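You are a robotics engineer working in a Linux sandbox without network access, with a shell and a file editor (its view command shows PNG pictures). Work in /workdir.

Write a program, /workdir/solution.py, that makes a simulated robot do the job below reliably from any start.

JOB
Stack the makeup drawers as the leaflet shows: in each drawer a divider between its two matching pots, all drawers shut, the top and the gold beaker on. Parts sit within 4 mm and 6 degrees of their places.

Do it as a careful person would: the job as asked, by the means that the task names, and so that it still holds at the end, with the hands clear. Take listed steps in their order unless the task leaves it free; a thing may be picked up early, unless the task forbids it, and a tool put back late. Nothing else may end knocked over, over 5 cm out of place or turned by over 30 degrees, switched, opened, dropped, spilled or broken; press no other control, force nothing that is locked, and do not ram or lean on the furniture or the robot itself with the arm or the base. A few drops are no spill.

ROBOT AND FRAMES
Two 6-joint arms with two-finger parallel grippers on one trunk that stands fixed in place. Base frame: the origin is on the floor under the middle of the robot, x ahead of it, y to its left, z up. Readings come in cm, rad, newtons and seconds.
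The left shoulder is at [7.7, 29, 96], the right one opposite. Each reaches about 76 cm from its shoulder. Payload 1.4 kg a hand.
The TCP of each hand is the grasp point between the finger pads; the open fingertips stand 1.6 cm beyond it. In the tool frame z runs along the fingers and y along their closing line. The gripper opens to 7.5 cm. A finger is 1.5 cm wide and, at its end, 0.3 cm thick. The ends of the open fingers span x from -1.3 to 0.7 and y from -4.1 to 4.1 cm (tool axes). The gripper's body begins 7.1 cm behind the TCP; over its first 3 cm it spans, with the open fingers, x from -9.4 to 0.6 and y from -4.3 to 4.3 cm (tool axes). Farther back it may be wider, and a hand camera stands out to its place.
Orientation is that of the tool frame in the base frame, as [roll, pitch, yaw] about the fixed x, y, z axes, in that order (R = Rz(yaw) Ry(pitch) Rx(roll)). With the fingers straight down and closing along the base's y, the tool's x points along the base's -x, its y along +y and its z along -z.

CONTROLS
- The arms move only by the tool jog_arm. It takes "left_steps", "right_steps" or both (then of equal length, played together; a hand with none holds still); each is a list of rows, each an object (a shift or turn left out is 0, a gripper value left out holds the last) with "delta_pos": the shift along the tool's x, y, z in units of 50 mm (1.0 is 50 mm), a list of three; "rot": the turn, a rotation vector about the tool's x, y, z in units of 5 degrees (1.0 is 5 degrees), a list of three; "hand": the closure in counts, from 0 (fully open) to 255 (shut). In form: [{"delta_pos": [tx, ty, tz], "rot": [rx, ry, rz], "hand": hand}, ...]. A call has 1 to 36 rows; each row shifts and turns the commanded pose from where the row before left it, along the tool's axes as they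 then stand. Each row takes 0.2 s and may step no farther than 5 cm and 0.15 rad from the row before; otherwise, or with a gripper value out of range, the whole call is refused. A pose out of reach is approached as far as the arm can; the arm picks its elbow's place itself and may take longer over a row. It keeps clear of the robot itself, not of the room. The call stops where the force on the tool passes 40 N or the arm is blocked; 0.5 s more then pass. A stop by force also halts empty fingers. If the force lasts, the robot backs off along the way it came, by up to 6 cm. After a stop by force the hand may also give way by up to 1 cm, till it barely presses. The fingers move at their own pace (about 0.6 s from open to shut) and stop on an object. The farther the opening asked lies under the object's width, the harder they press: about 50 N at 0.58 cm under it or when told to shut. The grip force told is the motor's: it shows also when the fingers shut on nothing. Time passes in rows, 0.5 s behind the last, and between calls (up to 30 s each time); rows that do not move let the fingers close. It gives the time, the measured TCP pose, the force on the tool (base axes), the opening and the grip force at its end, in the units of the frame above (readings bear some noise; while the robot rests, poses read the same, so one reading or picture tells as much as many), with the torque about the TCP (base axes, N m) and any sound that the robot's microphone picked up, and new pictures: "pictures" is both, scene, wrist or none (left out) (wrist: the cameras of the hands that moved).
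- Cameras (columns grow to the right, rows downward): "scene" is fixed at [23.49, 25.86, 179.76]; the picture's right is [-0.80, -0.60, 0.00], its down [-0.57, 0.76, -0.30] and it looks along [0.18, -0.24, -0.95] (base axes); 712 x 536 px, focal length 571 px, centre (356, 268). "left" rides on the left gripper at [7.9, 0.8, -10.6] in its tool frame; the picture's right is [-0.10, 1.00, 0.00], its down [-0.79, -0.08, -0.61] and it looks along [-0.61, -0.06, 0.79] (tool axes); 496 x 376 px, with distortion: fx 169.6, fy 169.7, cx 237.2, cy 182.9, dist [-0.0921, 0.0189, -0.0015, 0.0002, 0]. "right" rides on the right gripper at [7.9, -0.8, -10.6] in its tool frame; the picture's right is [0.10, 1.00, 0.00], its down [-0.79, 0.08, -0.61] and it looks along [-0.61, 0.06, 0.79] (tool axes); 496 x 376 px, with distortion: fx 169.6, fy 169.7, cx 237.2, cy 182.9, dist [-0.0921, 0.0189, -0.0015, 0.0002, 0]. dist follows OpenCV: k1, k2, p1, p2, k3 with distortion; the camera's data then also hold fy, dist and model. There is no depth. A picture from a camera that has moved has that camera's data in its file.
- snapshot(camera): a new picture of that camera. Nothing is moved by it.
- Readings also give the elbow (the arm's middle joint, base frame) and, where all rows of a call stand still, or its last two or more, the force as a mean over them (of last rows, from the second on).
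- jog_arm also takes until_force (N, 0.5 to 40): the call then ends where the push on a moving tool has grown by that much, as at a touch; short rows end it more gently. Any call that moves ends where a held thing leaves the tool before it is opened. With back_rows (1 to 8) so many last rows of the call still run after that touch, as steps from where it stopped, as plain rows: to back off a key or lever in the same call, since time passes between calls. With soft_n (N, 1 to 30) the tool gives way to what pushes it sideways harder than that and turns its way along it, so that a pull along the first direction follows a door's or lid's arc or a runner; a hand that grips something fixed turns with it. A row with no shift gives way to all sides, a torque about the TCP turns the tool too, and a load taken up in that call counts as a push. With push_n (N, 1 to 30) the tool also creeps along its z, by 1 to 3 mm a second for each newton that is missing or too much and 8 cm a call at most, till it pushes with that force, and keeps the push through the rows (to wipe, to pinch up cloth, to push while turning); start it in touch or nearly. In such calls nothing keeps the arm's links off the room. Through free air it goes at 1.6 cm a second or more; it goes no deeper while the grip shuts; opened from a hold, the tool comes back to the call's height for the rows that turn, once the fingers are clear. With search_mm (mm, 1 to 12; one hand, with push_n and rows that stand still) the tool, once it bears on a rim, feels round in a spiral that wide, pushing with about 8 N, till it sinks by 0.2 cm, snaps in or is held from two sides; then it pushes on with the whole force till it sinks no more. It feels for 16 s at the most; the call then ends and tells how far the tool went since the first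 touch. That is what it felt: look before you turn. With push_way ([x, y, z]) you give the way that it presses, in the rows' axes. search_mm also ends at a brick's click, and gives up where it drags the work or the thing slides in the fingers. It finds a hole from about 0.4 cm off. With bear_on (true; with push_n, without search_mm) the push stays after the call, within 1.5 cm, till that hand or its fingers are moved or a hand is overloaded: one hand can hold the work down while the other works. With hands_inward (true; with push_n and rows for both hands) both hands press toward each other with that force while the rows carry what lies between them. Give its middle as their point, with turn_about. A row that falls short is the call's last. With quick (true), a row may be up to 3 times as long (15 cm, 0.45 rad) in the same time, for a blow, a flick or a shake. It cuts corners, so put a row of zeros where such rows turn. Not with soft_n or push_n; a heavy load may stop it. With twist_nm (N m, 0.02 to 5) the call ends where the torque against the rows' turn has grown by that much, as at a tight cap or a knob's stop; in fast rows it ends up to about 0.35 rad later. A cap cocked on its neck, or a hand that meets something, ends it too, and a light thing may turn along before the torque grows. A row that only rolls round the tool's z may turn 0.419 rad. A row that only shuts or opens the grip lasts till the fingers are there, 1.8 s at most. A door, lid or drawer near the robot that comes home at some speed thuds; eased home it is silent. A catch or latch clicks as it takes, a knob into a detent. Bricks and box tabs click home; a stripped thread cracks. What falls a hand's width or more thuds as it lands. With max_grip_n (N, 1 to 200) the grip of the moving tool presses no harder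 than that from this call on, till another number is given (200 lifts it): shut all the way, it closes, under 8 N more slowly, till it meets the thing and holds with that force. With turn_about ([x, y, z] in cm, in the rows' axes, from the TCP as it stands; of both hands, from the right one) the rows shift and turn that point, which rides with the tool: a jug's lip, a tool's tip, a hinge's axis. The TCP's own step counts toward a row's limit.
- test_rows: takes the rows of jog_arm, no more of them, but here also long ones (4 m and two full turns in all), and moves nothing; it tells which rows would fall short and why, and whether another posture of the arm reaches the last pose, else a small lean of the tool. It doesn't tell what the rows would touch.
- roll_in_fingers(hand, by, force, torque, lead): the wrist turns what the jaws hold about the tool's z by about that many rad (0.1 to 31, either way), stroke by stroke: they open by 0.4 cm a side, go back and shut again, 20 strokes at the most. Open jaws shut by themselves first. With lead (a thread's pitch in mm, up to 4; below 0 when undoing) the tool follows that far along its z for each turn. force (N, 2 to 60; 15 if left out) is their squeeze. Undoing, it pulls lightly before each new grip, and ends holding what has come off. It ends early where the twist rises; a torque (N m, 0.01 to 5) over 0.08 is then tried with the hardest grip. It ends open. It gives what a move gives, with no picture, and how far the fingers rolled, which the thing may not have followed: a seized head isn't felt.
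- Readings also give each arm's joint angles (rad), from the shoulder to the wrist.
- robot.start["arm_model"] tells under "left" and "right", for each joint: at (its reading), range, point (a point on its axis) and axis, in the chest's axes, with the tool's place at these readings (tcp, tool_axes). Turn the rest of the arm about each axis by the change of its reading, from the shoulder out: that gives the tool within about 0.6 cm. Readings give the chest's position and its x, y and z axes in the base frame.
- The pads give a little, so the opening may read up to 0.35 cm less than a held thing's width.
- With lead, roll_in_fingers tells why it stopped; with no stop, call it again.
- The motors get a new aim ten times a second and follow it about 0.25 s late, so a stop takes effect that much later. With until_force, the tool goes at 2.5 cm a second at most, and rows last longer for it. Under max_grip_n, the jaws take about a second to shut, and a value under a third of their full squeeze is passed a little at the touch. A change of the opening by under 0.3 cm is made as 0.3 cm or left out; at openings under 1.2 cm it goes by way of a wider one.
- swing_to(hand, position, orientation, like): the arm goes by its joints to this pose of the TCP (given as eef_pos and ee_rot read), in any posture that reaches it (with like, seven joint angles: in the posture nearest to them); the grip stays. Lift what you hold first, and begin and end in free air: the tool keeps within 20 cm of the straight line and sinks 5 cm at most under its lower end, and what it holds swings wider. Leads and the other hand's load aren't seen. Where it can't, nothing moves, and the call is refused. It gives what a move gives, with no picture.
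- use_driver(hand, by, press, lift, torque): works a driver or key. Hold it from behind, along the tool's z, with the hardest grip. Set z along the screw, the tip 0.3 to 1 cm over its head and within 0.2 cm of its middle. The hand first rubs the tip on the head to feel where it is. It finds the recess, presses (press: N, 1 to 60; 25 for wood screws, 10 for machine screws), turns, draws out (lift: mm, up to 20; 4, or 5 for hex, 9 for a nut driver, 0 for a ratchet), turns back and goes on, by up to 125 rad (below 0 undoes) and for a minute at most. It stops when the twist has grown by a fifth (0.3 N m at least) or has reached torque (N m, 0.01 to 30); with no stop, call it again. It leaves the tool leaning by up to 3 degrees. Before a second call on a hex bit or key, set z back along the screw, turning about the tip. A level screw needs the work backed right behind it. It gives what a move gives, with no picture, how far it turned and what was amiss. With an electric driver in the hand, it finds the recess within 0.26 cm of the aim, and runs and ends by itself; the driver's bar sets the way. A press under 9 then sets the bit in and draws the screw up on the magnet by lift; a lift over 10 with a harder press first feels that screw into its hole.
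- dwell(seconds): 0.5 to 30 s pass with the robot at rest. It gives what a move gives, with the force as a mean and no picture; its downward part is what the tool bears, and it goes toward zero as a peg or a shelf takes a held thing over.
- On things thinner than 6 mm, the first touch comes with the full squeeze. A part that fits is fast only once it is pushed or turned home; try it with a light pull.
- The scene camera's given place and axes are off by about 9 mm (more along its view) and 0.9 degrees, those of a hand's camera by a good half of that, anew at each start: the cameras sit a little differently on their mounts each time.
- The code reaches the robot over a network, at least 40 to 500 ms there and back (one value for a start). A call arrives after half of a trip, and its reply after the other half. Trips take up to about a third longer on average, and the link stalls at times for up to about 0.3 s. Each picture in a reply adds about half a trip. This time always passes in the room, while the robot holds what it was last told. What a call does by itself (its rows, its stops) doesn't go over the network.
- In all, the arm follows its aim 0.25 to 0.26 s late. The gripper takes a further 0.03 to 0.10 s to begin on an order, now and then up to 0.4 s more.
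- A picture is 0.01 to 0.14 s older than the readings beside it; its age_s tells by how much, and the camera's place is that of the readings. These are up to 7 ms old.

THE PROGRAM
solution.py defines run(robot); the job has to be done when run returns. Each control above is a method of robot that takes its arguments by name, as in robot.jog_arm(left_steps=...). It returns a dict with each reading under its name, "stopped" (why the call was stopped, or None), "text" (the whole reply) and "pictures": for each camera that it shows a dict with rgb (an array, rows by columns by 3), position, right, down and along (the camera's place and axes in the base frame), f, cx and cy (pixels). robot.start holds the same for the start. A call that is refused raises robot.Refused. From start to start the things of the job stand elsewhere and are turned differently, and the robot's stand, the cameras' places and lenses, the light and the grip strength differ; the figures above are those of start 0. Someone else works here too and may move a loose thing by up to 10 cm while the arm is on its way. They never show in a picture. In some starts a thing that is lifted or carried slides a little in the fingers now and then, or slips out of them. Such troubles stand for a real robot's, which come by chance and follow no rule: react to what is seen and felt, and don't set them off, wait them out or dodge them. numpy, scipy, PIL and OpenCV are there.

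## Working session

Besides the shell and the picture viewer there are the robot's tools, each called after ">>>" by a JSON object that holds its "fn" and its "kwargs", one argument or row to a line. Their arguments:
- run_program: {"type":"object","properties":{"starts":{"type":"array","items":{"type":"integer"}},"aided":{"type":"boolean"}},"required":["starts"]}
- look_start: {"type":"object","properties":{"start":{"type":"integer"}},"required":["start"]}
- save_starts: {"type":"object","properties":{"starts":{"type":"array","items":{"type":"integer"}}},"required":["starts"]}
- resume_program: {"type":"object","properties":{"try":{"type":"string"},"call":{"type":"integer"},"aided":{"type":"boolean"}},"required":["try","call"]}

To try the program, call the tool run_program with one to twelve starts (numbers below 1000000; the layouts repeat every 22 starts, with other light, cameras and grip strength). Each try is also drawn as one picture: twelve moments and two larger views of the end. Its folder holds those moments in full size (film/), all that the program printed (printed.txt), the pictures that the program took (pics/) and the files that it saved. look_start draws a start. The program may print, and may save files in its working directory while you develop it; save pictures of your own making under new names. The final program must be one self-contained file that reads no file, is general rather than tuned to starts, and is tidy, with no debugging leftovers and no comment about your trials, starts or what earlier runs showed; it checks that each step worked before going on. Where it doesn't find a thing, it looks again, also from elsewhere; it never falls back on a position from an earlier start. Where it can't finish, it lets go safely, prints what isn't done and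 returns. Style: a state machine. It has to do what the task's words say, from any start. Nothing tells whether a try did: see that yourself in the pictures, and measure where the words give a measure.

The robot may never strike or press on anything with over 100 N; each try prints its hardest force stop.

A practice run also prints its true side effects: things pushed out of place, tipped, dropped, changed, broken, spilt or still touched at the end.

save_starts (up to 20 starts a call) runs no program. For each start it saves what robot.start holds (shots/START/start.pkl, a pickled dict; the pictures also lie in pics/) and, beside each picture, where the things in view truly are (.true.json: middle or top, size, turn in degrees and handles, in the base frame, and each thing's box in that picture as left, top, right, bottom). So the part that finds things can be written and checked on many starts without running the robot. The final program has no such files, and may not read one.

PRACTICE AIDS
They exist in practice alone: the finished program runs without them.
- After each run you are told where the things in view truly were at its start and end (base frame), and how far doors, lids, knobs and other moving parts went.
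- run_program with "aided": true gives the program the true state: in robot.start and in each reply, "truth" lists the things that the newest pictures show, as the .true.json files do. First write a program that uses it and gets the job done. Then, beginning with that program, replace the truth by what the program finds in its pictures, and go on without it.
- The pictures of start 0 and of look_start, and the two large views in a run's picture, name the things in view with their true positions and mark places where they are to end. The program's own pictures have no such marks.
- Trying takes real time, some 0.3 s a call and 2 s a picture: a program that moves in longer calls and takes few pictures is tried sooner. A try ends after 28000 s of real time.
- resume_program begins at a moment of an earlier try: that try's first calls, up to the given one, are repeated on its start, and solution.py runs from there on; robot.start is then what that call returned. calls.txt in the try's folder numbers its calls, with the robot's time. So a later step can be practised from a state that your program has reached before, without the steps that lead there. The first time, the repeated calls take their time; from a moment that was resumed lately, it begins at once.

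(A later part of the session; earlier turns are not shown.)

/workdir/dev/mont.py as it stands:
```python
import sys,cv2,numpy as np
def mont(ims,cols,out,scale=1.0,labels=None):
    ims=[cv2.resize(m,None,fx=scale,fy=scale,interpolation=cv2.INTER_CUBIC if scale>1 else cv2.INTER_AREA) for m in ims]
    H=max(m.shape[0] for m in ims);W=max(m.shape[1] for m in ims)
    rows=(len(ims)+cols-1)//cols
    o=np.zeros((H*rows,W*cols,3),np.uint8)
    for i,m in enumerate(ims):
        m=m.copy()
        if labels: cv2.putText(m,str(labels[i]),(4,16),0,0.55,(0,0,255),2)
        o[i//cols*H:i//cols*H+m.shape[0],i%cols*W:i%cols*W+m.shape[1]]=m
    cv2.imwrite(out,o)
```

```bash
cd /workdir; sed -n '9,$p' runs/011_start110/log.txt | cut -c1-170 | head -125
```

```text
 #14 grasp r w2.19 Fz1 off0.5 T@g -0.8 0.1 0.5/0.0 -0.0 0.1 | ba*59
 #16 grasp r w0.58 Fz-7 off-2.8 P@g -21.9 128.9 6.2/0.3 -4.6 -108.2 hand 0.6 -0.0 -0.6/0.1 -0.2 -0.3 | ba*61
 #17 bring r w0.58 Fz-5 off-1.5 P@g 8.3 5.5 17.5/1.8 -2.0 -0.3 hand 0.6 0.0 -0.8/0.3 -0.3 -0.2 | ba*57
 #18 stand_o r w0.58 Fz-5 off-1.8 P@g 1.9 -0.2 7.2/0.0 -0.6 0.1 | ba*56
 #19 stand_o r w0.58 Fz-1 off-0.9 P@g 0.6 2.3 0.9/0.5 -0.3 0.2 | ba*56
 #21 release r w1.68 Fz-1 off-0.4 P@g 0.6 2.3 0.6/0.6 -0.6 0.4 | ba*60
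APPROACH yellow drawer at 2 cm left at [51.34 34.95 74.82] yaw 89 grip [ 1.82 -3.75  2.81] tilt 19 cost 1.0 spot None
 #23 approac l w1.86 Fz0 off0.2 T@g -32.1 75.2 53.9/-0.1 0.2 -179.7 | dr*53
APPROACH yellow drawer at 2 cm left at [51.3  34.96 74.84] yaw -91 grip [ 1.85 -3.75  2.92] tilt 10 cost 0.4 spot None
 #25 approac l w1.86 Fz0 off0.1 T@g -4.5 3.2 55.5/-0.1 0.2 0.3 | dr*28 dr11 fr11
 #26 approac l w1.86 Fz0 off0.4 T@g 0.4 -0.4 36.4/-0.1 -0.2 0.2 | dr*56 dr10 fr12
 #27 grasp l w1.86 Fz0 off0.4 T@g 1.3 -1.2 0.7/-0.0 0.2 0.2 | dr*25 fr11
 #29 grasp l w0.24 Fz-2 off-0.7 P@g -368.6 108.9 18.1/-0.6 0.3 -1.0 hand 1.2 -0.2 -0.5/-0.5 -0.4 0.1 TRUE -369.9 108.2 16.0 -1 t0 | dr*25 dr18 fr12
 #30 bring l w0.24 Fz-1 off-0.0 P@g -1.1 -1.8 70.1/0.1 0.2 -0.0 hand 1.2 0.0 0.0/-0.6 -0.1 -0.0 TRUE -1.0 -2.8 70.0 0 t0 | dr*38 ba52
 #31 line_up l w0.24 Fz-1 off0.2 P@g -1.5 -3.6 48.4/0.2 -0.3 0.2 TRUE -1.0 -3.8 49.0 0 t1 | dr*25 ba52
 #32 line_up l w0.24 Fz-1 off-0.1 P@g -0.4 -5.3 45.6/-0.1 0.5 -0.1 TRUE 0.0 -5.8 46.0 0 t0 | dr*25 ba51
 #33 line_up l w0.24 Fz-2 off-0.7 P@g 0.6 -5.8 45.4/-0.2 -0.1 0.0 TRUE 1.0 -5.8 46.0 0 t1 | dr*25 ba46
 #34 line_up l w0.24 Fz-2 off-0.4 P@g 0.0 -4.2 46.1/0.2 0.1 0.1 TRUE 0.0 -4.8 47.0 0 t0 | dr*25 ba49
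 #35 enter l w0.24 Fz-1 off-0.4 P@g -0.1 -3.8 32.6/-0.0 -0.7 0.1 TRUE 0.0 -3.8 33.0 0 t1 | dr*25 ba60 ra34 di28
 #36 seat l w0.24 Fz1 off0.3 P@g -0.1 -3.7 1.2/0.0 -0.3 0.3 TRUE 0.0 -3.8 1.0 0 t0 | ba66 dr*26
 #37 seat l w0.24 Fz0 off0.1 P@g -0.1 0.1 1.1/0.1 -0.3 0.1 TRUE 0.0 0.2 1.0 0 t0 | ba65 dr*26
 #39 release l w1.34 Fz-1 off-0.5 P@g -0.1 -0.3 0.7/-0.0 -0.1 0.2 TRUE 0.0 0.2 1.0 0 t0 | ba13 dr*56
APPROACH white divider at 2 cm right at [ 54.34 -25.68  75.17] yaw -91 grip [ 0.   -0.58  3.11] tilt 10 cost 0.0 spot None
 #41 approac r w1.98 Fz0 off0.1 T@g 1.8 1.4 56.0/0.5 -0.0 0.0 | di*64
 #42 approac r w1.98 Fz0 off0.4 T@g 0.9 -2.2 32.8/-0.3 0.1 0.0 | di*66
 #43 grasp r w1.98 Fz1 off0.3 T@g 0.4 -0.5 -1.4/-0.4 0.2 0.0 | di*51
 #45 grasp r w0.32 Fz-1 off-0.6 P@g 236.6 135.0 12.8/-0.7 0.5 -1.5 hand -0.9 -0.1 -1.4/-0.1 -0.5 0.0 TRUE 235.0 136.0 15.9 -1 t0 | di*57
 #46 bring r w0.32 Fz-0 off-0.2 P@g -0.8 -1.0 62.2/0.1 -0.0 0.2 hand -1.1 -0.1 -1.5/-0.3 -0.6 -0.1 TRUE -1.0 -2.0 63.9 1 t0 | dr63 di*61 dr11
 #47 line_up r w0.32 Fz1 off0.3 P@g -0.8 0.9 39.5/0.4 0.2 0.4 TRUE -1.0 0.0 40.9 1 t0 | dr64 di*61 dr11
 #48 line_up r w0.32 Fz-2 off0.0 P@g -0.0 -0.3 38.2/0.1 -0.1 0.2 TRUE 0.0 -1.0 39.9 0 t0 | dr65 di*60 dr10
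 #49 enter r w0.32 Fz-0 off-0.2 P@g -0.6 0.7 22.5/0.1 0.2 -0.0 TRUE 0.0 0.0 23.9 0 t0 | dr64 di*64 dr24
 #50 seat r w0.32 Fz2 off0.5 P@g -0.2 0.1 -0.4/0.1 0.1 0.3 TRUE 0.0 0.0 1.9 0 t0 | dr64 dr11 di27
 #52 release r w1.52 Fz-3 off-0.4 P@g -0.2 0.0 -0.5/0.1 0.1 0.1 TRUE 0.0 0.0 0.9 0 t0 | dr63 di*64 dr24
APPROACH yellow pot at 2 cm right at [ 46.35 -21.89  74.8 ] yaw -165 grip [0.58 0.   2.71] tilt 10 cost 0.0 spot None
 #53 approac r w5.42 Fz-0 off-0.1 T@g 0.4 -0.8 54.0/0.3 -0.3 -0.3 | po*61 dr59
 #54 approac r w5.42 Fz1 off0.3 T@g 0.5 -1.2 34.1/0.0 0.1 -0.1 | po*64 dr57
 #55 grasp r w5.42 Fz1 off0.4 T@g 0.9 0.1 0.8/0.0 0.0 -0.1 | po*61 dr62 di14
 #57 grasp r w3.72 Fz-1 off-0.4 P@g 228.0 55.8 14.3/-0.2 0.1 -75.4 hand -1.4 0.1 0.1/-0.0 -0.6 -0.0 TRUE 227.8 58.0 14.9 89 t0 | po*55 dr60
 #58 bring r w3.71 Fz0 off-0.1 P@g -2.0 3.6 60.4/0.4 -0.3 -0.0 hand -1.7 0.1 0.2/-0.0 -0.0 -0.0 TRUE -1.2 4.0 61.9 -13 t2 | dr61 po*52
 #59 line_up r w3.71 Fz1 off0.2 P@g 0.3 0.6 37.6/-0.4 -0.6 0.0 TRUE 0.8 1.0 38.9 -13 t2 | dr42 po*56
 #60 enter r w3.71 Fz0 off0.1 P@g 1.7 -0.6 19.1/-0.3 -0.3 0.2 TRUE 2.8 0.0 20.9 -12 t2 | dr53 po*53
 #61 seat r w3.71 Fz2 off0.6 P@g 0.2 -0.1 -0.2/0.2 -0.4 0.5 TRUE 0.8 0.0 1.9 -12 t1 | dr55 po*73
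 #63 release r w4.91 Fz-1 off-0.4 P@g 0.1 -0.2 -0.5/0.2 -0.8 0.5 TRUE 0.8 0.0 0.9 -12 t0 | dr57 po*72
APPROACH yellow pot at 2 cm right at [ 38.24 -16.35  74.78] yaw -150 grip [0.58 0.   2.71] tilt 10 cost 0.0 spot None
 #64 approac r w5.41 Fz-1 off0.0 T@g -0.0 -1.4 55.8/-0.1 -0.0 0.4 | po*63 dr47
 #65 approac r w5.41 Fz1 off0.3 T@g 0.4 -0.5 33.9/0.1 -0.0 0.1 | po*65 dr43
 #66 grasp r w5.41 Fz4 off0.3 T@g -0.1 -0.2 0.1/0.0 0.0 -0.0 | po*64 dr30
 #68 grasp r w3.71 Fz-2 off-0.4 P@g 114.0 -22.4 13.9/-0.0 0.0 -60.5 hand -0.9 -0.1 -0.9/0.0 -0.5 0.0 TRUE 114.2 -21.0 13.9 -1 t0 | po*63 dr41
 #69 bring r w3.71 Fz0 off0.0 P@g 1.4 1.2 59.0/0.2 -0.2 -0.2 hand -0.8 -0.1 -0.8/0.0 -0.5 0.0 TRUE 2.2 1.0 59.9 59 t1 | po*43 dr59
 #70 line_up r w3.71 Fz1 off0.2 P@g -0.9 1.1 39.5/0.3 0.3 0.2 TRUE -0.8 1.0 40.9 59 t1 | po*46 dr59
 #71 line_up r w3.71 Fz-0 off-0.0 P@g -0.4 0.0 38.4/-0.1 0.2 0.0 TRUE 0.2 0.0 39.9 59 t0 | po*52 dr42
 #72 enter r w3.71 Fz-0 off-0.1 P@g -1.3 1.0 23.9/0.4 0.2 0.0 TRUE -0.8 1.0 24.9 59 t1 | dr56 po*52
 #73 seat r w3.71 Fz2 off0.4 P@g -0.8 -0.1 0.2/0.2 -0.1 0.2 TRUE 0.2 1.0 1.9 59 t1 | dr46 po*72
 #75 release r w4.91 Fz-1 off-0.6 P@g -0.7 0.2 -0.3/0.0 -0.4 0.2 TRUE 0.2 1.0 0.9 59 t0 | dr60 po*66
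APPROACH wood frame at 6 cm left at [30.93 18.22 74.55] yaw -66 grip [-0.68  3.95  3.31] tilt 19 cost 0.4 spot None
 #77 approac l w2.24 Fz-1 off0.0 T@g 2.6 6.6 56.4/0.2 -0.4 0.7 | fr*55 dr23
 #78 approac l w2.24 Fz2 off0.1 T@g 2.7 3.2 34.2/0.4 -0.4 0.0 | fr*56 dr11
 #79 grasp l w2.24 Fz1 off0.0 T@g -1.3 0.5 -0.5/-0.0 0.1 -0.1 | fr*51 dr11
 #81 grasp l w0.55 Fz-2 off-0.5 P@g -207.6 -98.2 -27.4/4.6 -0.2 23.5 hand -1.0 0.3 0.0/-0.1 0.4 0.0 TRUE -206.0 -101.0 -28.0 24 t5 | fr*56 dr11
 #82 bring l w0.55 Fz-1 off-0.1 P@g -1.2 0.9 26.3/-0.2 0.0 0.0 hand -1.1 0.3 0.4/-0.0 0.3 0.0 TRUE 0.0 1.0 26.0 0 t0 | fr*48 ba42
 #83 line_up l w0.55 Fz-0 off-0.0 P@g -0.5 1.6 15.5/0.2 -0.1 0.1 TRUE 0.0 1.0 15.0 0 t0 | fr*50 ba56
 #84 line_up l w0.55 Fz-2 off-0.4 P@g -1.6 -1.3 10.6/-0.4 0.4 0.2 TRUE -1.0 -1.0 10.0 0 t0 | fr*54 ba60
 #85 line_up l w0.55 Fz-1 off-0.9 P@g -0.7 -0.4 12.7/-0.1 0.1 0.1 TRUE 0.0 -1.0 12.0 0 t0 | fr*53 ba57
 #86 enter l w0.55 Fz1 off-0.3 P@g -0.0 0.4 0.8/0.2 -0.2 -0.0 TRUE 1.0 0.0 0.0 0 t0 | fr*47 ba57
 #88 release l w1.75 Fz-0 off-0.1 P@g 0.3 0.3 0.7/0.3 0.1 -0.2 TRUE 1.0 0.0 0.0 0 t0 | fr*49 ba42
APPROACH blue drawer at 6 cm left at [52.   17.45 74.81] yaw -92 grip [ 1.82 -3.75  2.81] tilt 19 cost 0.3 spot None
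 #89 approac l w1.75 Fz1 off-0.0 T@g -0.8 -0.3 54.0/-0.1 -0.1 -0.6 | dr*53 ba30
 #90 approac l w1.75 Fz0 off0.3 T@g -0.0 -0.3 36.4/0.3 -0.1 -0.1 | dr*37
 #91 grasp l w1.75 Fz1 off0.2 T@g 1.4 0.8 1.1/0.3 -0.1 -0.1 | dr*35
 #93 grasp l w0.24 Fz-2 off-0.9 P@g -195.1 113.9 -32.5/-0.2 -0.0 -0.9 hand 2.0 0.1 0.3/-0.5 0.3 0.0 TRUE -195.9 114.2 -31.0 -1 t0 | dr*36
 #94 bring l w0.24 Fz-3 off-0.1 P@g -1.5 -4.4 69.6/-0.3 -0.0 -0.0 hand 2.1 0.1 0.5/-0.4 0.3 0.0 TRUE -1.0 -4.8 70.0 0 t0 | dr*37 fr52
 #95 line_up l w0.24 Fz-0 off0.1 P@g -0.4 -3.5 49.2/0.1 0.1 0.1 TRUE -1.0 -3.8 50.0 0 t0 | dr*37 fr45
 #96 enter l w0.24 Fz-1 off-0.2 P@g 0.0 -3.5 30.0/0.1 -0.1 -0.1 TRUE 0.0 -3.8 31.0 0 t0 | dr*36 fr65
 #97 seat l w0.24 Fz0 off0.3 P@g 0.7 -3.3 1.2/0.4 -0.3 0.1 TRUE 0.0 -2.8 1.0 0 t0 | fr29 dr*37
 #98 seat l w0.24 Fz-0 off0.0 P@g 0.8 0.6 0.9/0.1 -0.1 -0.0 TRUE 0.0 1.2 1.0 0 t0 | fr64 dr*36
 #100 release l w1.34 Fz-1 off-0.6 P@g 1.1 0.5 0.5/0.3 -0.6 -0.2 TRUE 0.0 1.2 1.0 0 t0 | fr63 dr*47
APPROACH white divider at 6 cm right at [ 54.27 -21.6   75.17] yaw -91 grip [ 0.   -0.58  3.11] tilt 10 cost 0.0 spot None
 #102 approac r w2.01 Fz-0 off0.3 T@g 0.2 0.5 55.3/-0.0 -0.1 -0.2 | di*66
 #103 approac r w2.01 Fz1 off0.4 T@g 0.2 -1.8 31.9/-0.6 -0.0 0.4 | di*65
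 #104 grasp r w2.01 Fz1 off0.2 T@g 0.9 -1.4 -3.5/-0.1 -0.3 -0.2 | di*48
 #105 grasp r w2.01 Fz-1 off-0.3 T@g 1.0 -1.4 -2.5/-0.3 -0.2 0.2 | di*49
 #106 grasp r w2.01 Fz-2 off-0.3 T@g 0.5 -0.3 -0.5/-0.1 -0.1 -0.2 | di*50
 #108 grasp r w0.31 Fz-1 off-0.5 P@g 194.6 135.2 -33.3/-0.6 0.5 -0.8 hand -0.2 -0.2 -0.4/-0.0 -0.3 -0.1 TRUE 196.0 135.0 -29.1 -1 t0 | di*59
 #109 bring r w0.31 Fz1 off0.1 P@g -0.9 -0.3 60.0/0.1 0.2 0.6 hand -0.3 -0.3 -0.6/-0.2 -0.4 -0.2 TRUE -1.0 -1.0 60.9 0 t0 | dr46 di*67
 #110 line_up r w0.31 Fz0 off0.3 P@g -0.0 0.5 41.0/0.3 -0.2 -0.1 TRUE 0.0 0.0 41.9 0 t1 | dr48 di*65
 #111 enter r w0.31 Fz-1 off0.1 P@g -0.5 0.8 22.5/0.1 -0.1 0.1 TRUE 0.0 0.0 23.9 0 t1 | dr54 di*63
 #112 seat r w0.31 Fz1 off0.5 P@g -0.2 0.5 0.5/0.2 -0.0 -0.0 TRUE 0.0 0.0 1.9 0 t1 | dr51
 #114 release r w1.51 Fz-1 off-0.4 P@g -0.3 0.6 0.5/-0.1 0.5 -0.1 TRUE 0.0 0.0 0.9 0 t0 | dr46 di*66
APPROACH blue pot at 6 cm right at [ 38.12 -30.39  74.79] yaw -180 grip [0.58 0.   2.71] tilt 10 cost 1.5 spot None
 #115 approac r w5.41 Fz0 off0.1 T@g 2.2 0.0 55.4/0.2 0.2 -0.2 | po*65 dr45
 #116 approac r w5.41 Fz1 off0.4 T@g -1.7 0.1 35.4/0.0 0.2 0.2 | po*60
 #117 grasp r w5.41 Fz1 off0.4 T@g 0.1 0.2 0.5/0.1 0.3 0.1 | po*59
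 #119 grasp r w3.74 Fz-1 off-0.2 P@g 310.4 -24.8 -34.4/-1.3 -0.8 -89.9 hand -1.1 0.2 0.1/0.2 0.8 -0.1 TRUE 310.8 -25.0 -32.1 -1 t0 | po*55
 #120 bring r w3.74 Fz2 off-0.2 P@g 0.9 3.4 59.4/0.2 -0.3 -0.3 hand -1.4 0.1 0.1/0.2 1.3 -0.0 TRUE 2.8 3.0 61.9 89 t1 | dr50 po*62
 #121 line_up r w3.74 Fz-1 off0.2 P@g -0.0 -0.5 39.1/-0.1 -0.1 0.2 TRUE 1.8 -1.0 41.9 89 t1 | dr51 po*62
 #122 enter r w3.74 Fz1 off-0.1 P@g -0.2 0.7 21.7/-0.1 -0.0 -0.0 TRUE 1.8 0.0 23.9 89 t1 | dr48 po*59
 #123 seat r w3.74 Fz1 off0.5 P@g 1.3 -0.3 -0.5/-0.2 0.4 0.1 TRUE 2.8 0.0 1.9 89 t1 | dr33 po*60
 #125 release r w4.94 Fz-1 off-0.5 P@g 1.6 -0.0 -0.9/-0.2 0.1 0.1 TRUE 2.8 0.0 0.9 89 t0 | dr51 po*69
APPROACH blue pot at 6 cm right at [ 38.13 -30.38  74.79] yaw -180 grip [0.58 0.   2.71] tilt 10 cost 0.0 spot None
 #126 approac r w5.44 Fz-0 off0.1 T@g -0.4 -2.9 56.6/-0.2 0.3 0.4 | po*0 dr64
APPROACH blue pot at 6 cm right at [ 45.29 -16.48  74.8 ] yaw -165 grip [0.58 0.   2.71] tilt 10 cost 0.0 spot None
 #127 approac r w5.44 Fz-0 off0.1 T@g -0.4 3.9 55.9/0.2 -0.1 -0.3 | dr47 po*65
 #128 approac r w5.44 Fz0 off0.3 T@g 0.1 -0.4 32.9/-0.1 0.1 0.1 | dr52 po*63
 #129 grasp r w5.44 Fz1 off0.4 T@g 0.1 -0.4 0.4/-0.1 0.0 0.1 | dr68 po*63
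 #131 grasp r w3.72 Fz-2 off-0.5 P@g 115.2 46.4 -37.1/-0.4 -0.1 -75.1 hand -0.4 -0.1 -0.0/0.0 -0.2 0.0 TRUE 115.2 46.0 -34.1 -1 t0 | po*57 dr55
 #132 bring r w3.72 Fz1 off0.3 P@g -1.3 2.3 63.0/0.5 -0.3 -0.3 hand -0.9 -0.1 -0.1/0.0 0.3 0.0 TRUE 0.2 1.0 64.9 74 t1 | po*52 dr57
 #133 line_up r w3.72 Fz1 off0.2 P@g 0.1 -0.3 38.0/-0.4 -0.6 0.2 TRUE 1.2 -1.0 39.9 75 t0 | po*53 dr50
 #134 enter r w3.72 Fz-1 off0.1 P@g 0.9 -0.7 18.8/-0.3 -0.7 0.1 TRUE 2.2 -1.0 20.9 75 t1 | dr35 po*42
 #135 seat r w3.72 Fz3 off0.5 P@g -0.0 0.3 -0.4/0.1 0.3 0.1 TRUE 1.2 0.0 1.9 74 t1 | dr41 po*55
 #137 release r w4.92 Fz-1 off-0.3 P@g 0.1 0.5 -0.9/0.1 -0.1 0.1 TRUE 1.2 0.0 0.9 75 t0 | dr51 po*65
APPROACH wood frame at 10 cm left at [63.66 17.34 74.81] yaw -91 grip [-6.5  -0.99  3.11] tilt 37 cost 1.4 spot None
 #139 approac l w2.84 Fz1 off0.3 T@g -0.4 -2.0 53.8/-0.3 0.1 0.2 | fr*57
 #140 approac l w2.84 Fz1 off0.4 T@g 0.7 1.4 35.3/0.2 -0.1 0.1 | fr*58
 #141 grasp l w2.84 Fz1 off0.4 T@g 0.3 1.1 0.7/0.1 -0.2 0.0 | fr*57
 #143 grasp l w1.15 Fz-3 off-1.6 P@g -196.0 222.2 -80.5/-1.7 0.2 -0.5 hand 1.2 0.5 -0.3/-0.0 0.2 -0.1 TRUE -196.0 224.0 -80.0 -1 t2 | fr*57
 #144 bring l w1.15 Fz-1 off-0.4 P@g -1.5 -0.5 27.2/-0.4 0.5 -0.4 hand 1.2 0.4 -0.1/0.1 0.0 -0.0 TRUE -1.0 0.0 27.0 0 t1 | fr*54 fr55
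 #145 line_up l w1.15 Fz1 off-0.3 P@g -1.2 1.5 14.7/0.3 0.0 0.0 TRUE -1.0 2.0 15.0 0 t1 | fr*55 fr45
 #146 line_up l w1.15 Fz-1 off-0.5 P@g 0.8 -0.1 14.7/0.1 -0.3 -0.2 TRUE 1.0 0.0 15.0 0 t0 | fr*52 fr50
 #147 enter l w1.15 Fz2 off0.0 P@g 0.8 0.2 -0.1/0.4 -0.2 -0.1 TRUE 0.0 1.0 0.0 0 t0 | fr*52 fr51
 #149 release l w2.25 Fz-1 off-0.5 P@g 0.4 0.0 0.1/-0.1 -0.1 -0.0 TRUE 0.0 1.0 0.0 0 t0 | fr*51 fr52
APPROACH pink drawer at 11 cm left at [39.56 35.09 74.81] yaw -91 grip [ 1.82 -3.75  2.81] tilt 19 cost 0.6 spot None
 #150 approac l w1.85 Fz-0 off-0.2 T@g -2.3 1.4 53.9/-0.3 0.1 0.2 | dr*11
FIND_AGAIN 
 #153 find_ag l w7.46 Fz-1 off-0.1 | dr*52
APPROACH pink drawer at 11 cm left at [39.58 35.12 74.8 ] yaw -91 grip [ 1.82 -3.75  2.81] tilt 19 cost 0.6 spot None
```

View /workdir/runs/011_start110/film.png

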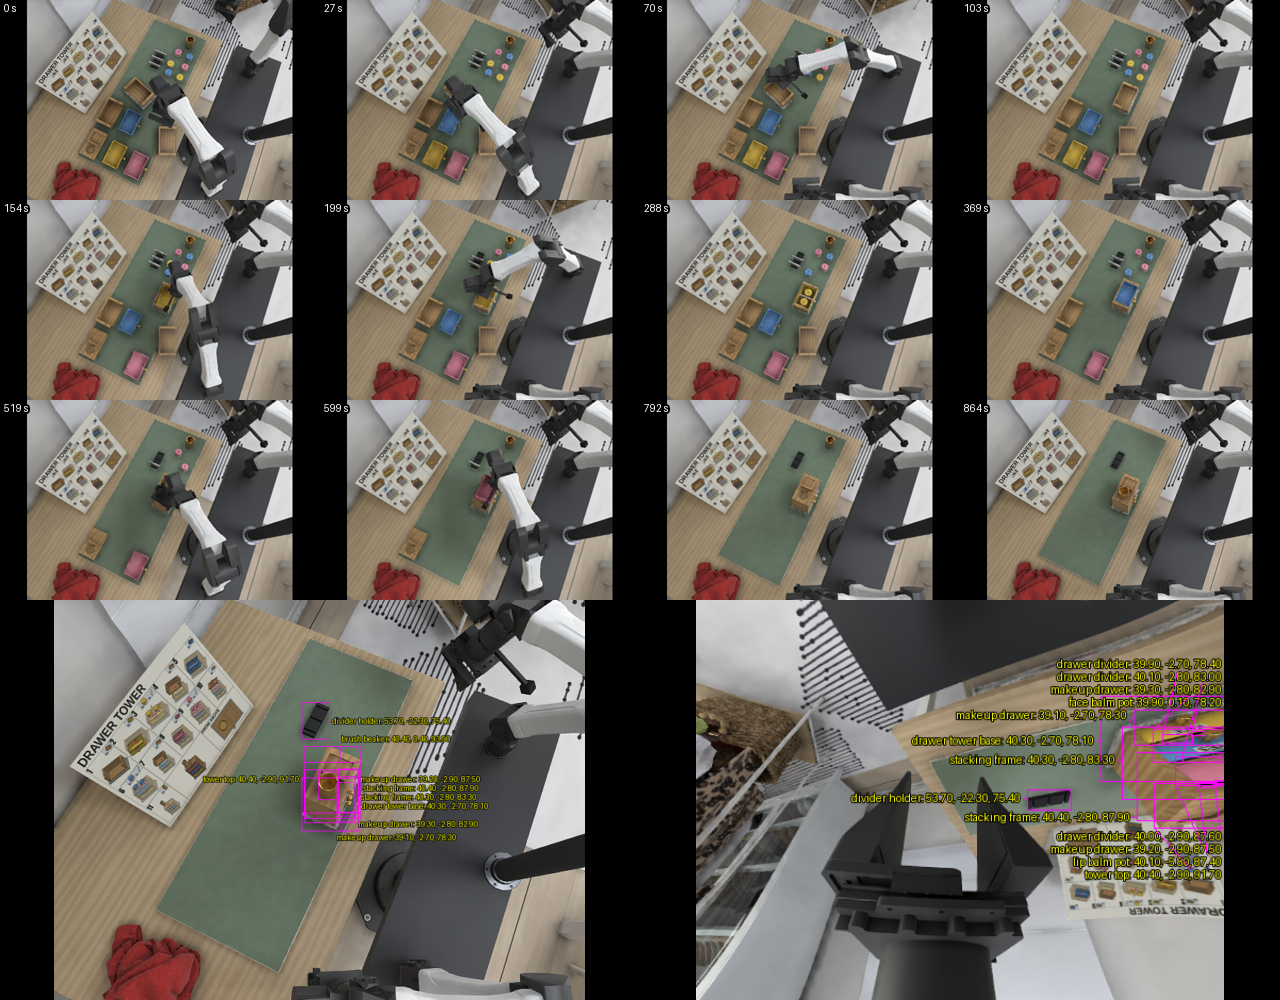

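```bash
cd /workdir; sed -n '134,$p' runs/011_start110/log.txt | cut -c1-150 | grep -v "approac \|grasp r w5\|grasp . w[12]" | tail -52 | grep -v "po\*"; echo; tail -42 runs/011_start129/log.txt | cut -c1-150 | head -26
```

```text
 #170 release l w1.34 Fz-1 off-0.1 P@g 1.5 0.6 1.3/0.3 -1.1 0.1 TRUE 1.0 0.2 1.0 0 t0 | fr63 dr*34
APPROACH white divider at 11 cm right at [ 54.36 -17.62  75.2 ] yaw -91 grip [ 0.   -0.68  3.01] tilt 19 cost 0.1 spot None
 #176 grasp r w0.32 Fz0 off-0.5 P@g 152.1 135.5 -82.2/-0.8 1.1 -0.9 hand -1.7 -0.1 0.2/-0.3 0.1 -0.2 TRUE 154.0 135.0 -75.1 -1 t1 | di*62
 #177 bring r w0.32 Fz1 off-0.2 P@g -2.0 0.1 60.9/0.1 0.2 0.6 hand -1.8 -0.2 0.1/-0.4 0.1 -0.1 TRUE -3.0 -1.0 63.9 0 t1 | dr51 di*65
 #178 line_up r w0.32 Fz0 off0.4 P@g 1.0 0.6 39.7/0.2 -0.4 -0.1 TRUE 0.0 -1.0 41.9 -1 t1 | dr52 di*67
 #179 line_up r w0.32 Fz1 off-0.1 P@g -0.4 0.7 37.8/0.2 0.0 0.0 TRUE -1.0 -1.0 39.9 0 t1 | dr54 di*67
 #180 enter r w0.32 Fz-1 off0.0 P@g 0.1 0.4 23.0/0.3 0.0 -0.1 TRUE 0.0 0.0 24.9 0 t1 | dr57 di*63
 #181 seat r w0.32 Fz1 off0.5 P@g 0.4 -0.1 -0.7/0.1 -0.1 0.2 TRUE 0.0 0.0 1.9 0 t1 | dr54
 #183 release r w1.52 Fz-1 off-0.3 P@g 0.6 -0.2 -0.9/-0.0 0.0 0.0 TRUE 0.0 0.0 0.9 0 t0 | dr53 di*68
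APPROACH pink pot at 11 cm right at [ 38.2  -23.37  74.8 ] yaw -165 grip [0.68 0.   2.61] tilt 19 cost 0.1 spot None
APPROACH pink pot at 11 cm right at [ 45.13 -30.5   74.8 ] yaw -180 grip [0.58 0.   2.71] tilt 10 cost 0.0 spot None
APPROACH wood top at 15 cm left at [63.88 34.81 74.78] yaw -91 grip [ 0.   -0.78  3.28] tilt 37 cost 1.1 spot None
 #213 grasp l w0.56 Fz-3 off-1.4 P@g -369.2 226.6 -122.3/-1.5 -0.0 -0.5 hand -0.5 0.0 -0.4/-0.2 -0.3 -0.1 TRUE -369.0 226.0 -123.0 -1 t2 | to*50
 #214 bring l w0.55 Fz1 off-0.3 P@g 1.3 -0.1 23.4/0.2 -0.3 -0.2 hand 2.1 0.0 2.8/-0.2 -0.6 -0.2 TRUE 2.0 0.0 23.0 0 t0 | to*51 fr53 dr7 po17 po13 di32
 #215 line_up l w0.55 Fz-0 off-0.2 P@g 0.4 -0.9 14.2/0.0 -0.1 -0.1 TRUE 1.0 -1.0 14.0 0 t0 | to*50 fr54 dr8
 #216 line_up l w0.55 Fz0 off-0.3 P@g 0.1 -0.3 14.4/0.0 -0.1 -0.0 TRUE 0.0 0.0 14.0 0 t0 | to*50 fr54 dr8
 #217 enter l w0.55 Fz3 off0.2 P@g 0.3 0.2 0.6/0.2 -0.2 -0.1 TRUE 0.0 0.0 0.0 0 t0 | to*48 fr53
 #219 release l w1.65 Fz-2 off-0.1 P@g 0.2 0.1 0.7/-0.2 0.0 0.1 TRUE 0.0 0.0 0.0 0 t0 | to*51 fr57 dr27
APPROACH gold beaker at 16 cm right at [ 41.54 -37.92  74.87] yaw -151 grip [ 0.48 -0.48  6.01] tilt 19 cost 0.1 spot None
 #225 grasp r w4.23 Fz0 off-0.5 P@g 390.0 4.6 -126.3/-0.1 0.2 -60.8 hand 0.4 -0.0 -1.0/0.1 -0.3 -0.0 | be*52
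 #226 bring r w4.22 Fz1 off-0.5 P@g 0.5 -0.8 27.9/0.4 0.6 -0.1 hand 2.7 0.2 4.6/0.1 -0.9 -0.1 | to50 be*50
 #227 line_up r w4.22 Fz0 off0.0 P@g -0.6 1.5 9.2/0.2 0.2 0.0 | to52 be*50
 #228 line_up r w4.22 Fz-0 off-0.2 P@g 0.0 0.5 9.4/0.1 0.1 0.0 | to51 be*51
 #229 enter r w4.22 Fz2 off0.4 P@g -1.3 -0.6 4.3/0.2 0.8 0.3 | to50 be*54
 #230 back_ou r w4.22 Fz-2 off-0.0 P@g -1.6 -0.2 15.8/0.1 0.7 0.3 hand 1.6 0.2 6.1/0.1 -1.6 -0.0 | to50 be*54
 #231 line_up r w4.22 Fz-5 off-0.1 P@g 0.7 -0.9 8.4/-0.4 -0.1 0.1 | to50 be*52
 #232 line_up r w4.22 Fz-1 off-0.4 P@g 0.5 -0.1 11.2/-0.1 -0.0 0.2 | to51 be*55
 #233 enter r w4.22 Fz2 off0.7 P@g -1.3 -0.0 3.8/0.5 0.7 0.0 | to50 be*53
 #234 back_ou r w4.22 Fz-1 off0.0 P@g -1.9 0.3 16.0/0.4 0.6 0.1 hand 1.2 0.2 6.6/0.1 -1.8 -0.0 | to51 be*53
 #235 line_up r w4.22 Fz-2 off-0.1 P@g -0.8 1.3 10.1/0.3 0.2 -0.1 | to50 be*53 dr35
 #236 line_up r w4.22 Fz-5 off-0.1 P@g -0.5 -0.8 10.9/-0.3 -0.0 0.0 | to50 be*55
 #237 enter r w4.22 Fz2 off0.3 P@g -1.7 0.0 4.1/0.7 0.5 0.2 | to50 be*54
 #238 back_ou r w4.22 Fz-3 off-0.1 P@g -1.4 -0.4 14.7/0.6 0.4 0.2 hand 0.9 0.2 6.9/0.0 -1.9 -0.0 | to51 be*53
 #239 line_up r w4.22 Fz0 off0.1 P@g -1.1 -0.3 12.6/0.2 0.1 0.2 | to51 be*55
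 #240 enter r w4.22 Fz-1 off0.4 P@g -2.2 2.0 -0.5/0.3 0.6 -0.1 | to51 be*55
 #242 release r w5.42 Fz-2 off0.2 P@g -1.1 0.7 -3.0/1.0 1.2 -0.1 | to49 be*60
FINISH 
end cpu 70 site (array([40.5, -2. ]), -90)

 #124 seat r w0.32 Fz15 off3.5 P@g 0.3 2.0 19.5/2.0 0.2 0.2 TRUE 0.0 2.0 24.9 0 t13 | dr51 di*50
 #125 back_ou r w0.32 Fz-1 off-0.5 P@g 0.5 2.9 43.9/2.0 -0.0 0.3 hand -0.1 -0.2 0.4/0.5 0.6 -0.5 TRUE 0.0 3.0 48.9 0 t12 | dr48 di*51
 #126 line_up r w0.32 Fz-0 off0.0 P@g -0.0 0.6 39.7/0.5 0.0 0.0 TRUE 0.0 1.0 44.9 0 t11 | dr52 di*49
 #127 enter r w0.32 Fz0 off0.2 P@g -0.6 1.2 21.8/0.5 0.4 -0.1 TRUE -1.0 2.0 26.9 0 t10 | dr51 di*55
 #128 seat r w0.32 Fz12 off2.5 P@g -1.1 2.4 20.6/1.4 0.5 0.1 TRUE -2.0 1.0 26.9 0 t11 | dr54 di*50
 #129 seat r w0.32 Fz12 off3.0 P@g -0.1 2.5 20.2/1.9 0.1 0.3 TRUE 0.0 2.0 25.9 0 t12 | dr53 di*56
 #130 seat r w0.32 Fz15 off3.7 P@g -1.5 2.7 20.1/2.0 0.8 0.1 TRUE -1.0 2.0 25.9 0 t12 | dr54 di*54
 #131 back_ou r w0.32 Fz-1 off-0.5 P@g -0.8 3.4 43.4/2.3 0.5 0.1 hand -0.5 -0.1 0.9/0.6 -0.1 -0.5 TRUE -1.0 2.0 48.9 0 t12 | dr52 di*49
 #132 line_up r w0.32 Fz-1 off0.1 P@g -0.8 1.0 40.4/0.6 0.3 0.0 TRUE -1.0 0.0 45.9 0 t10 | dr54 di*50
 #133 line_up r w0.32 Fz-1 off-0.0 P@g -0.2 0.1 37.9/0.1 -0.1 0.1 TRUE 0.0 0.0 42.9 0 t9 | dr54 di*50
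 #134 enter r w0.32 Fz2 off-0.1 P@g -2.3 2.5 22.8/0.3 0.4 -0.2 TRUE -2.0 4.0 27.9 0 t10 | dr50 di*55
 #135 seat r w0.32 Fz10 off2.6 P@g -2.5 3.6 21.0/1.8 0.2 0.2 TRUE -3.0 3.0 25.9 0 t11 | dr51 di*49
 #136 seat r w0.32 Fz13 off3.1 P@g -0.3 2.9 20.5/1.7 0.2 0.3 TRUE 1.0 1.0 25.9 0 t11 | dr53 di*46
 #137 seat r w0.32 Fz14 off3.2 P@g -0.8 0.5 14.9/0.9 0.6 0.2 TRUE 0.0 -1.0 20.9 0 t10 | dr53 di*53
 #138 back_ou r w0.32 Fz-2 off-0.9 P@g 0.0 -1.8 39.0/-0.0 0.1 0.3 hand -0.8 -0.1 1.6/0.7 -0.9 -0.5 TRUE -1.0 -1.0 21.9 0 t9 | fr14 dr13 di*35
 #139 line_up r w0.32 Fz-1 off-0.2 P@g 0.7 -1.9 36.2/-0.7 -0.3 0.2 TRUE 0.0 -1.0 21.9 0 t8 | fr14 dr17 di*36
 #140 line_up r w0.32 Fz-1 off-0.5 P@g 0.2 -0.8 36.1/-0.4 -0.2 0.0 TRUE 0.0 -2.0 42.9 0 t8 | dr46 di*48
 #141 enter r w0.32 Fz-1 off-0.4 P@g -0.8 1.3 22.1/0.4 0.2 -0.3 TRUE -0.8 2.0 28.9 -1 t9 | dr46 di*53
 #142 seat r w0.32 Fz8 off2.3 P@g -1.6 4.1 20.4/1.9 0.4 -0.2 TRUE -0.8 3.0 24.9 -1 t11 | dr47 di*49
 #143 seat r w0.32 Fz12 off2.9 P@g 0.1 3.7 20.1/2.0 -0.1 -0.1 TRUE 0.2 2.0 26.9 -1 t11 | dr53 di*55
 #144 seat r w0.32 Fz14 off3.5 P@g -0.3 3.8 19.6/2.2 0.4 -0.2 TRUE 1.0 2.0 26.9 -1 t11 | dr55 di*54
 #145 back_ou r w0.32 Fz-0 off-0.6 P@g -1.3 5.2 43.5/2.4 0.3 -0.6 hand -1.0 -0.1 2.2/0.8 -1.0 -0.5 TRUE -1.0 2.0 49.9 -1 t11 | dr53 di*52
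 #146 line_up r w0.32 Fz-0 off-0.1 P@g -0.0 0.9 38.5/0.1 -0.1 -0.2 TRUE 0.0 -1.0 44.9 0 t9 | dr53 di*52
 #147 enter r w0.32 Fz-0 off0.1 P@g -1.6 1.5 23.6/0.4 0.4 0.1 TRUE -0.8 3.0 29.9 -1 t9 | dr43 di*57
 #148 seat r w0.32 Fz9 off2.3 P@g -2.1 5.7 20.1/2.1 0.5 -0.1 TRUE -1.8 3.0 24.9 -1 t11 | dr38 di*40
 #149 seat r w0.32 Fz12 off2.8 P@g 0.6 4.7 19.7/1.7 -0.1 -0.2 TRUE 0.2 1.0 26.9 -1 t10 | dr47 di*53
```

```bash
cd /workdir; grep -A14 "APPROACH white divider at 6" runs/011_start129/log.txt | cut -c1-160; python dev/show.py 011_start129 114 116 117 119 140,110,350,300 z3.4
```

```text
APPROACH white divider at 6 cm right at [ 54.57 -23.77  75.15] yaw -91 grip [ 0.   -0.68  3.01] tilt 19 cost 0.1 spot None
 #113 approac r w2.00 Fz-0 off-0.4 T@g 1.1 0.3 52.5/-0.2 -0.1 -0.0 | di*53
 #114 approac r w2.00 Fz0 off0.3 T@g -0.4 0.3 33.9/-0.3 -0.1 0.1 | di*53
 #115 grasp r w2.00 Fz1 off0.4 T@g -0.4 0.7 1.3/0.1 -0.0 0.2 | di*42
 #117 grasp r w0.32 Fz-0 off-0.8 P@g 198.7 140.4 -33.9/-1.2 -1.1 -0.4 hand 0.9 -0.3 1.0/0.2 0.1 -0.3 TRUE 197.0 142.0 -30.1 0 t0 | di*44
 #118 bring r w0.32 Fz-1 off-0.3 P@g 0.2 -2.1 61.6/-0.6 0.0 0.3 hand 0.8 -0.3 0.9/0.2 0.1 -0.4 TRUE 0.0 -2.0 66.9 0 t1 | dr50 di*47
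 #119 line_up r w0.32 Fz0 off0.2 P@g -0.1 1.4 39.9/0.4 0.0 -0.3 TRUE 0.0 1.0 44.9 0 t2 | dr54 di*47
 #120 line_up r w0.32 Fz1 off0.1 P@g -0.4 0.3 39.1/-0.0 0.1 0.0 TRUE 0.0 0.0 43.9 0 t2 | dr53 di*49
 #121 enter r w0.32 Fz3 off0.2 P@g -1.9 3.6 27.1/0.8 0.6 -0.1 TRUE -2.0 3.0 31.9 0 t3 | dr53 di*49
 #122 seat r w0.32 Fz12 off2.9 P@g -1.8 3.8 25.8/1.7 0.4 0.3 TRUE -2.0 3.0 30.9 0 t4 | dr53 di*52
 #123 seat r w0.32 Fz13 off3.1 P@g 0.6 2.6 21.9/2.2 -0.3 0.2 TRUE 0.0 2.0 26.9 0 t9 | dr51 di*47
 #124 seat r w0.32 Fz15 off3.5 P@g 0.3 2.0 19.5/2.0 0.2 0.2 TRUE 0.0 2.0 24.9 0 t13 | dr51 di*50
 #125 back_ou r w0.32 Fz-1 off-0.5 P@g 0.5 2.9 43.9/2.0 -0.0 0.3 hand -0.1 -0.2 0.4/0.5 0.6 -0.5 TRUE 0.0 3.0 48.9 0 t12 | dr48 di*51
 #126 line_up r w0.32 Fz-0 off0.0 P@g -0.0 0.6 39.7/0.5 0.0 0.0 TRUE 0.0 1.0 44.9 0 t11 | dr52 di*49
 #127 enter r w0.32 Fz0 off0.2 P@g -0.6 1.2 21.8/0.5 0.4 -0.1 TRUE -1.0 2.0 26.9 0 t10 | dr51 di*55Traceback (most recent call last):
  File "/workdir/dev/show.py", line 16, in <module>
    ims = [frame(run, TR, int(n), z, crop, 'raw' in a) for n in a[1:] if n.isdigit()]
           ~~~~~^^^^^^^^^^^^^^^^^^^^^^^^^^^^^^^^^^^^^^
  File "/workdir/dev/show.py", line 4, in frame
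    t = [t for t in TR if t['n'] == n][-1]; bgr = cv2.imread(f'{run}/v{n:04d}.jpg'); view = View(dict(t['pic'], rgb=bgr[..., ::-1]))
        ~~~~~~~~~~~~~~~~~~~~~~~~~~~~~~^^^^
IndexError: list index out of range
```

View /workdir/tmp/s.png

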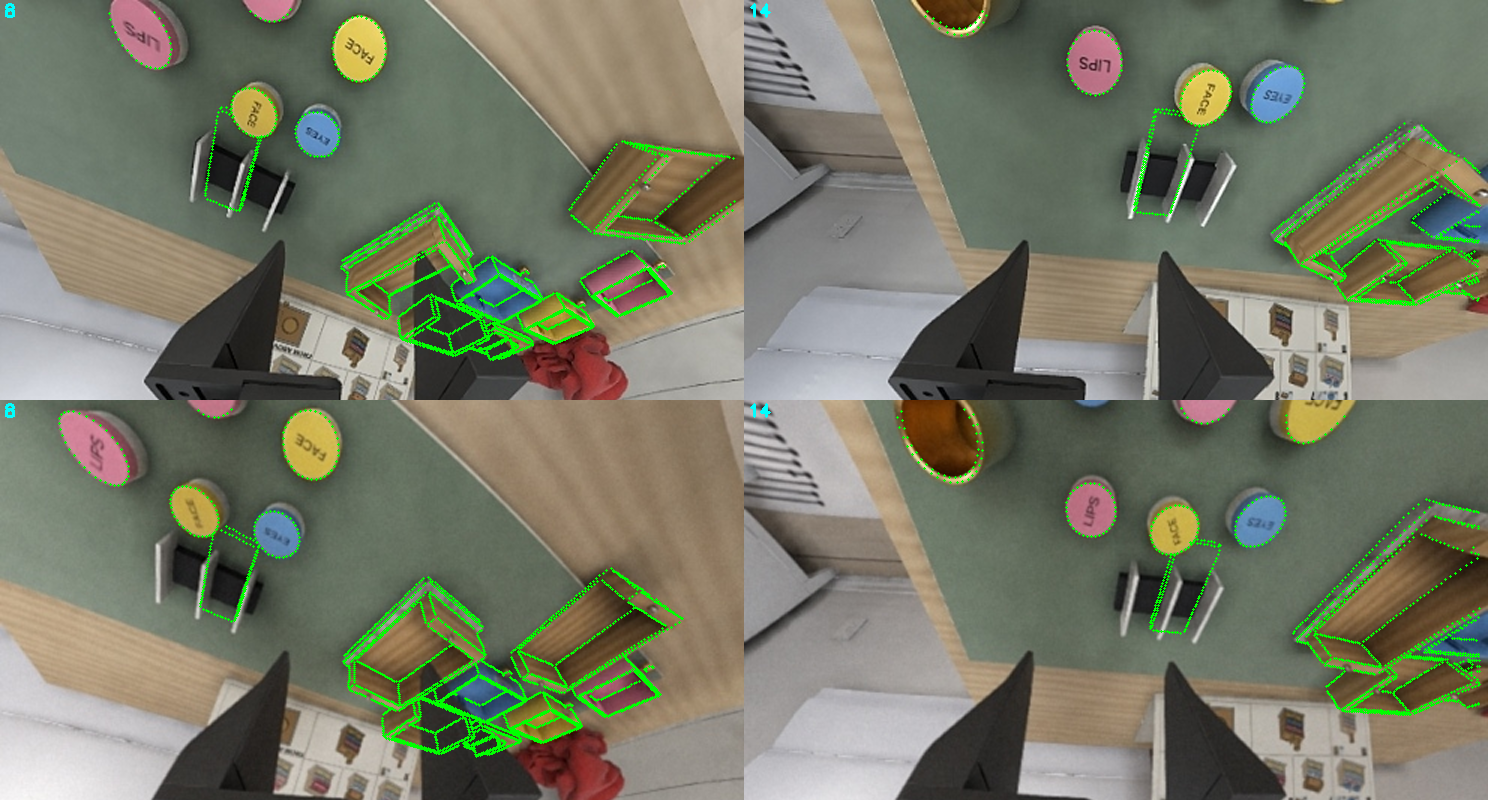

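```bash
cd /workdir; rm tmp/s.png; python dev/show.py 011_start129 114 117 120 122 124 126 170,70,310,270 z3.5; python dev/show.py 011_start129 120 >/dev/null 2>&1; cp tmp/s.png tmp/s2.png; python dev/show.py 011_start129 114 117 120 122 124 126 185,70,290,250 z2.35
```

```text
(no output)
```

View /workdir/tmp/s.png

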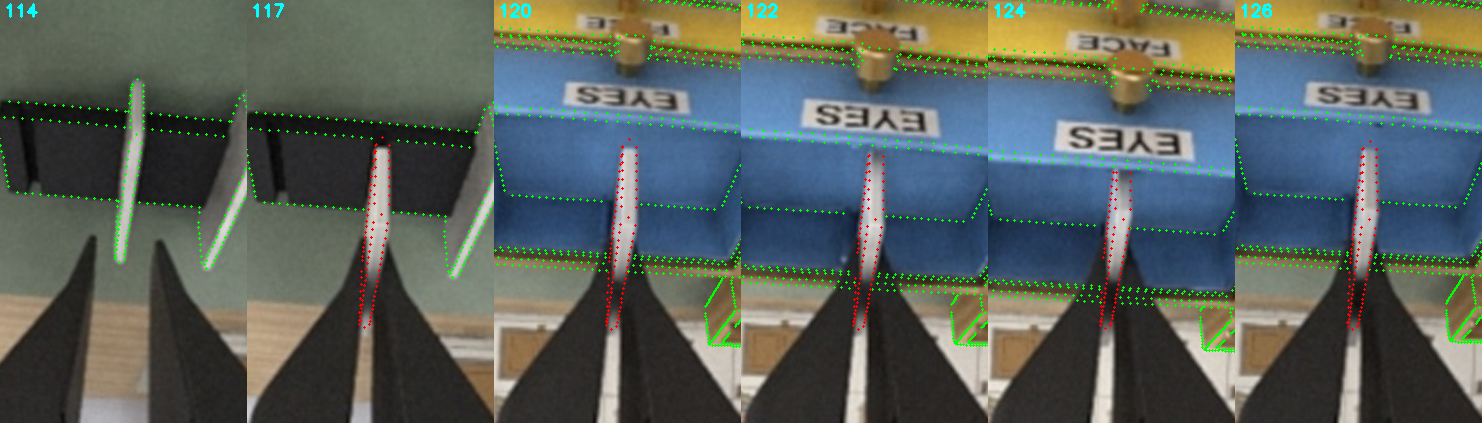

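```bash
cd /workdir; cat > dev/q1.py <<'EOF'
exec(open('/workdir/dev/lib.py').read())
for run in ('011_start129','011_start110'):
    TR,calls=pickle.load(open(f'runs/{run}/trace.pkl','rb'));o=[]
    for a,b in zip(calls,calls[1:]):
        if 'max_grip_n' in b[2]:
            s='left' if 'left_steps' in b[2] else 'right'
            o.append('%d:%s'%(b[0],np.round((np.array(b[3][s+'_eef_pos'])-a[3][s+'_eef_pos'])*10,1)))
    print(' '.join(o))
TR,calls=pickle.load(open(f'runs/011_start129/trace.pkl','rb'))
for t in TR:
    if t['n'] in (113,114,115,117,118,120):
        tp=[x for x in t['truth'] if 'divider' in x['name']]
        print(t['n'],[(x['centre'],x['tilt']) for x in tp],[(T[:3,3]+1.55*Z).round(2).tolist() for k,c,T,h in t['parts'] if k=='divider'], [T[:3,3].round(2).tolist() for k,c,T,h in t['parts'] if k in('rack','base')])
EOF
python dev/q1.py
```

```text
21:[ 0.2  0.3 -1. ] 31:[-0.2 -0.6 -1.7] 48:[ 0.1  0.9 -0.9] 59:[-1.3 -0.9 -1.8] 73:[-1.2 -0.3 -3.3] 85:[-0.7  0.3 -1.1] 96:[ 0.3  1.7 -2. ] 116:[-1.6 -0.2 -2.4]
15:[ 0.1  0.3 -0.7] 28:[-0.4 -0.1 -1.2] 44:[-0.5  0.9 -0.7] 56:[-0.3  0.8 -1.5] 67:[-0.6 -0.2 -0.9] 80:[ 0.4 -0.1  0. ] 92:[-0.4 -0.2 -0.3] 107:[ 0.   0.3 -0.1] 118:[-0.4 -0.4 -0.5] 130:[ 0.1 -0.5 -1.1] 142:[ 0.   0.8 -0.3] 161:[-0.8 -0.2 -0.7] 175:[-0.3  0.9 -1.8] 187:[-1.  -0.7 -1.6] 198:[0.2 0.5 0.1] 212:[-0.1  0.  -1.2] 224:[-0.1 -0.2  0. ]
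113 [([55.6, -18.7, 76.7], 0), ([55.6, -22.7, 76.7], 0), ([41.2, -3.0, 78.4], 0)] [[54.56, -19.76, 76.7], [40.2, -3.98, 78.42], [54.57, -23.79, 76.7]] [[40.46, -4.01, 74.88], [54.58, -23.75, 74.88]]
114 [([55.6, -18.7, 76.7], 0), ([55.6, -22.7, 76.7], 0), ([41.2, -3.0, 78.4], 0)] [[54.58, -19.76, 76.7], [40.2, -3.98, 78.42], [54.58, -23.79, 76.7]] [[40.46, -4.01, 74.88], [54.58, -23.75, 74.88]]
115 [([55.6, -18.7, 76.7], 0), ([55.6, -22.7, 76.7], 0), ([41.2, -3.0, 78.4], 0)] [[54.59, -19.76, 76.71], [40.2, -3.98, 78.42], [54.59, -23.79, 76.7]] [[40.46, -4.01, 74.88], [54.58, -23.76, 74.89]]
117 [([55.6, -18.7, 76.7], 0), ([55.5, -22.7, 79.9], 0), ([41.2, -3.0, 78.4], 0)] [[54.6, -19.77, 76.71], [40.2, -3.98, 78.42], [54.26, -23.81, 79.68]] [[40.46, -4.01, 74.88], [54.58, -23.76, 74.89]]
118 [([55.6, -18.7, 76.7], 0), ([41.1, -3.0, 89.6], 1), ([41.2, -3.0, 78.4], 0)] [[54.6, -19.77, 76.71], [40.2, -3.98, 78.42], [39.93, -4.05, 89.37]] [[40.46, -4.01, 74.88], [54.58, -23.76, 74.89]]
120 [([55.6, -18.7, 76.7], 0), ([41.3, -3.0, 87.3], 2), ([41.2, -3.0, 78.4], 0)] [[54.6, -19.77, 76.71], [40.2, -3.98, 78.42], [40.16, -3.95, 87.09]] [[40.46, -4.01, 74.88], [54.57, -23.76, 74.89]]
```

```bash
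cd /workdir; python dev/show.py 011_start129 117 120 126 205,115,275,230 z4 raw; cp tmp/s.png tmp/s1.png; python dev/show.py 011_start110 46 110 205,115,275,230 z4 raw;  cp tmp/s.png tmp/s2.png; python dev/show.py 011_start110 226 229 242 150,70,350,280 z2.3; python -c "
import cv2,numpy as np
a=np.hstack([cv2.imread('/workdir/tmp/s1.png'),cv2.imread('/workdir/tmp/s2.png')]);b=cv2.imread('/workdir/tmp/s.png');W=max(a.shape[1],b.shape[1]);p=lambda x:np.pad(x,((0,0),(0,W-x.shape[1]),(0,0)))
cv2.imwrite('/workdir/tmp/s.png',np.vstack([p(a),p(b)]))"
```

```text
(no output)
```

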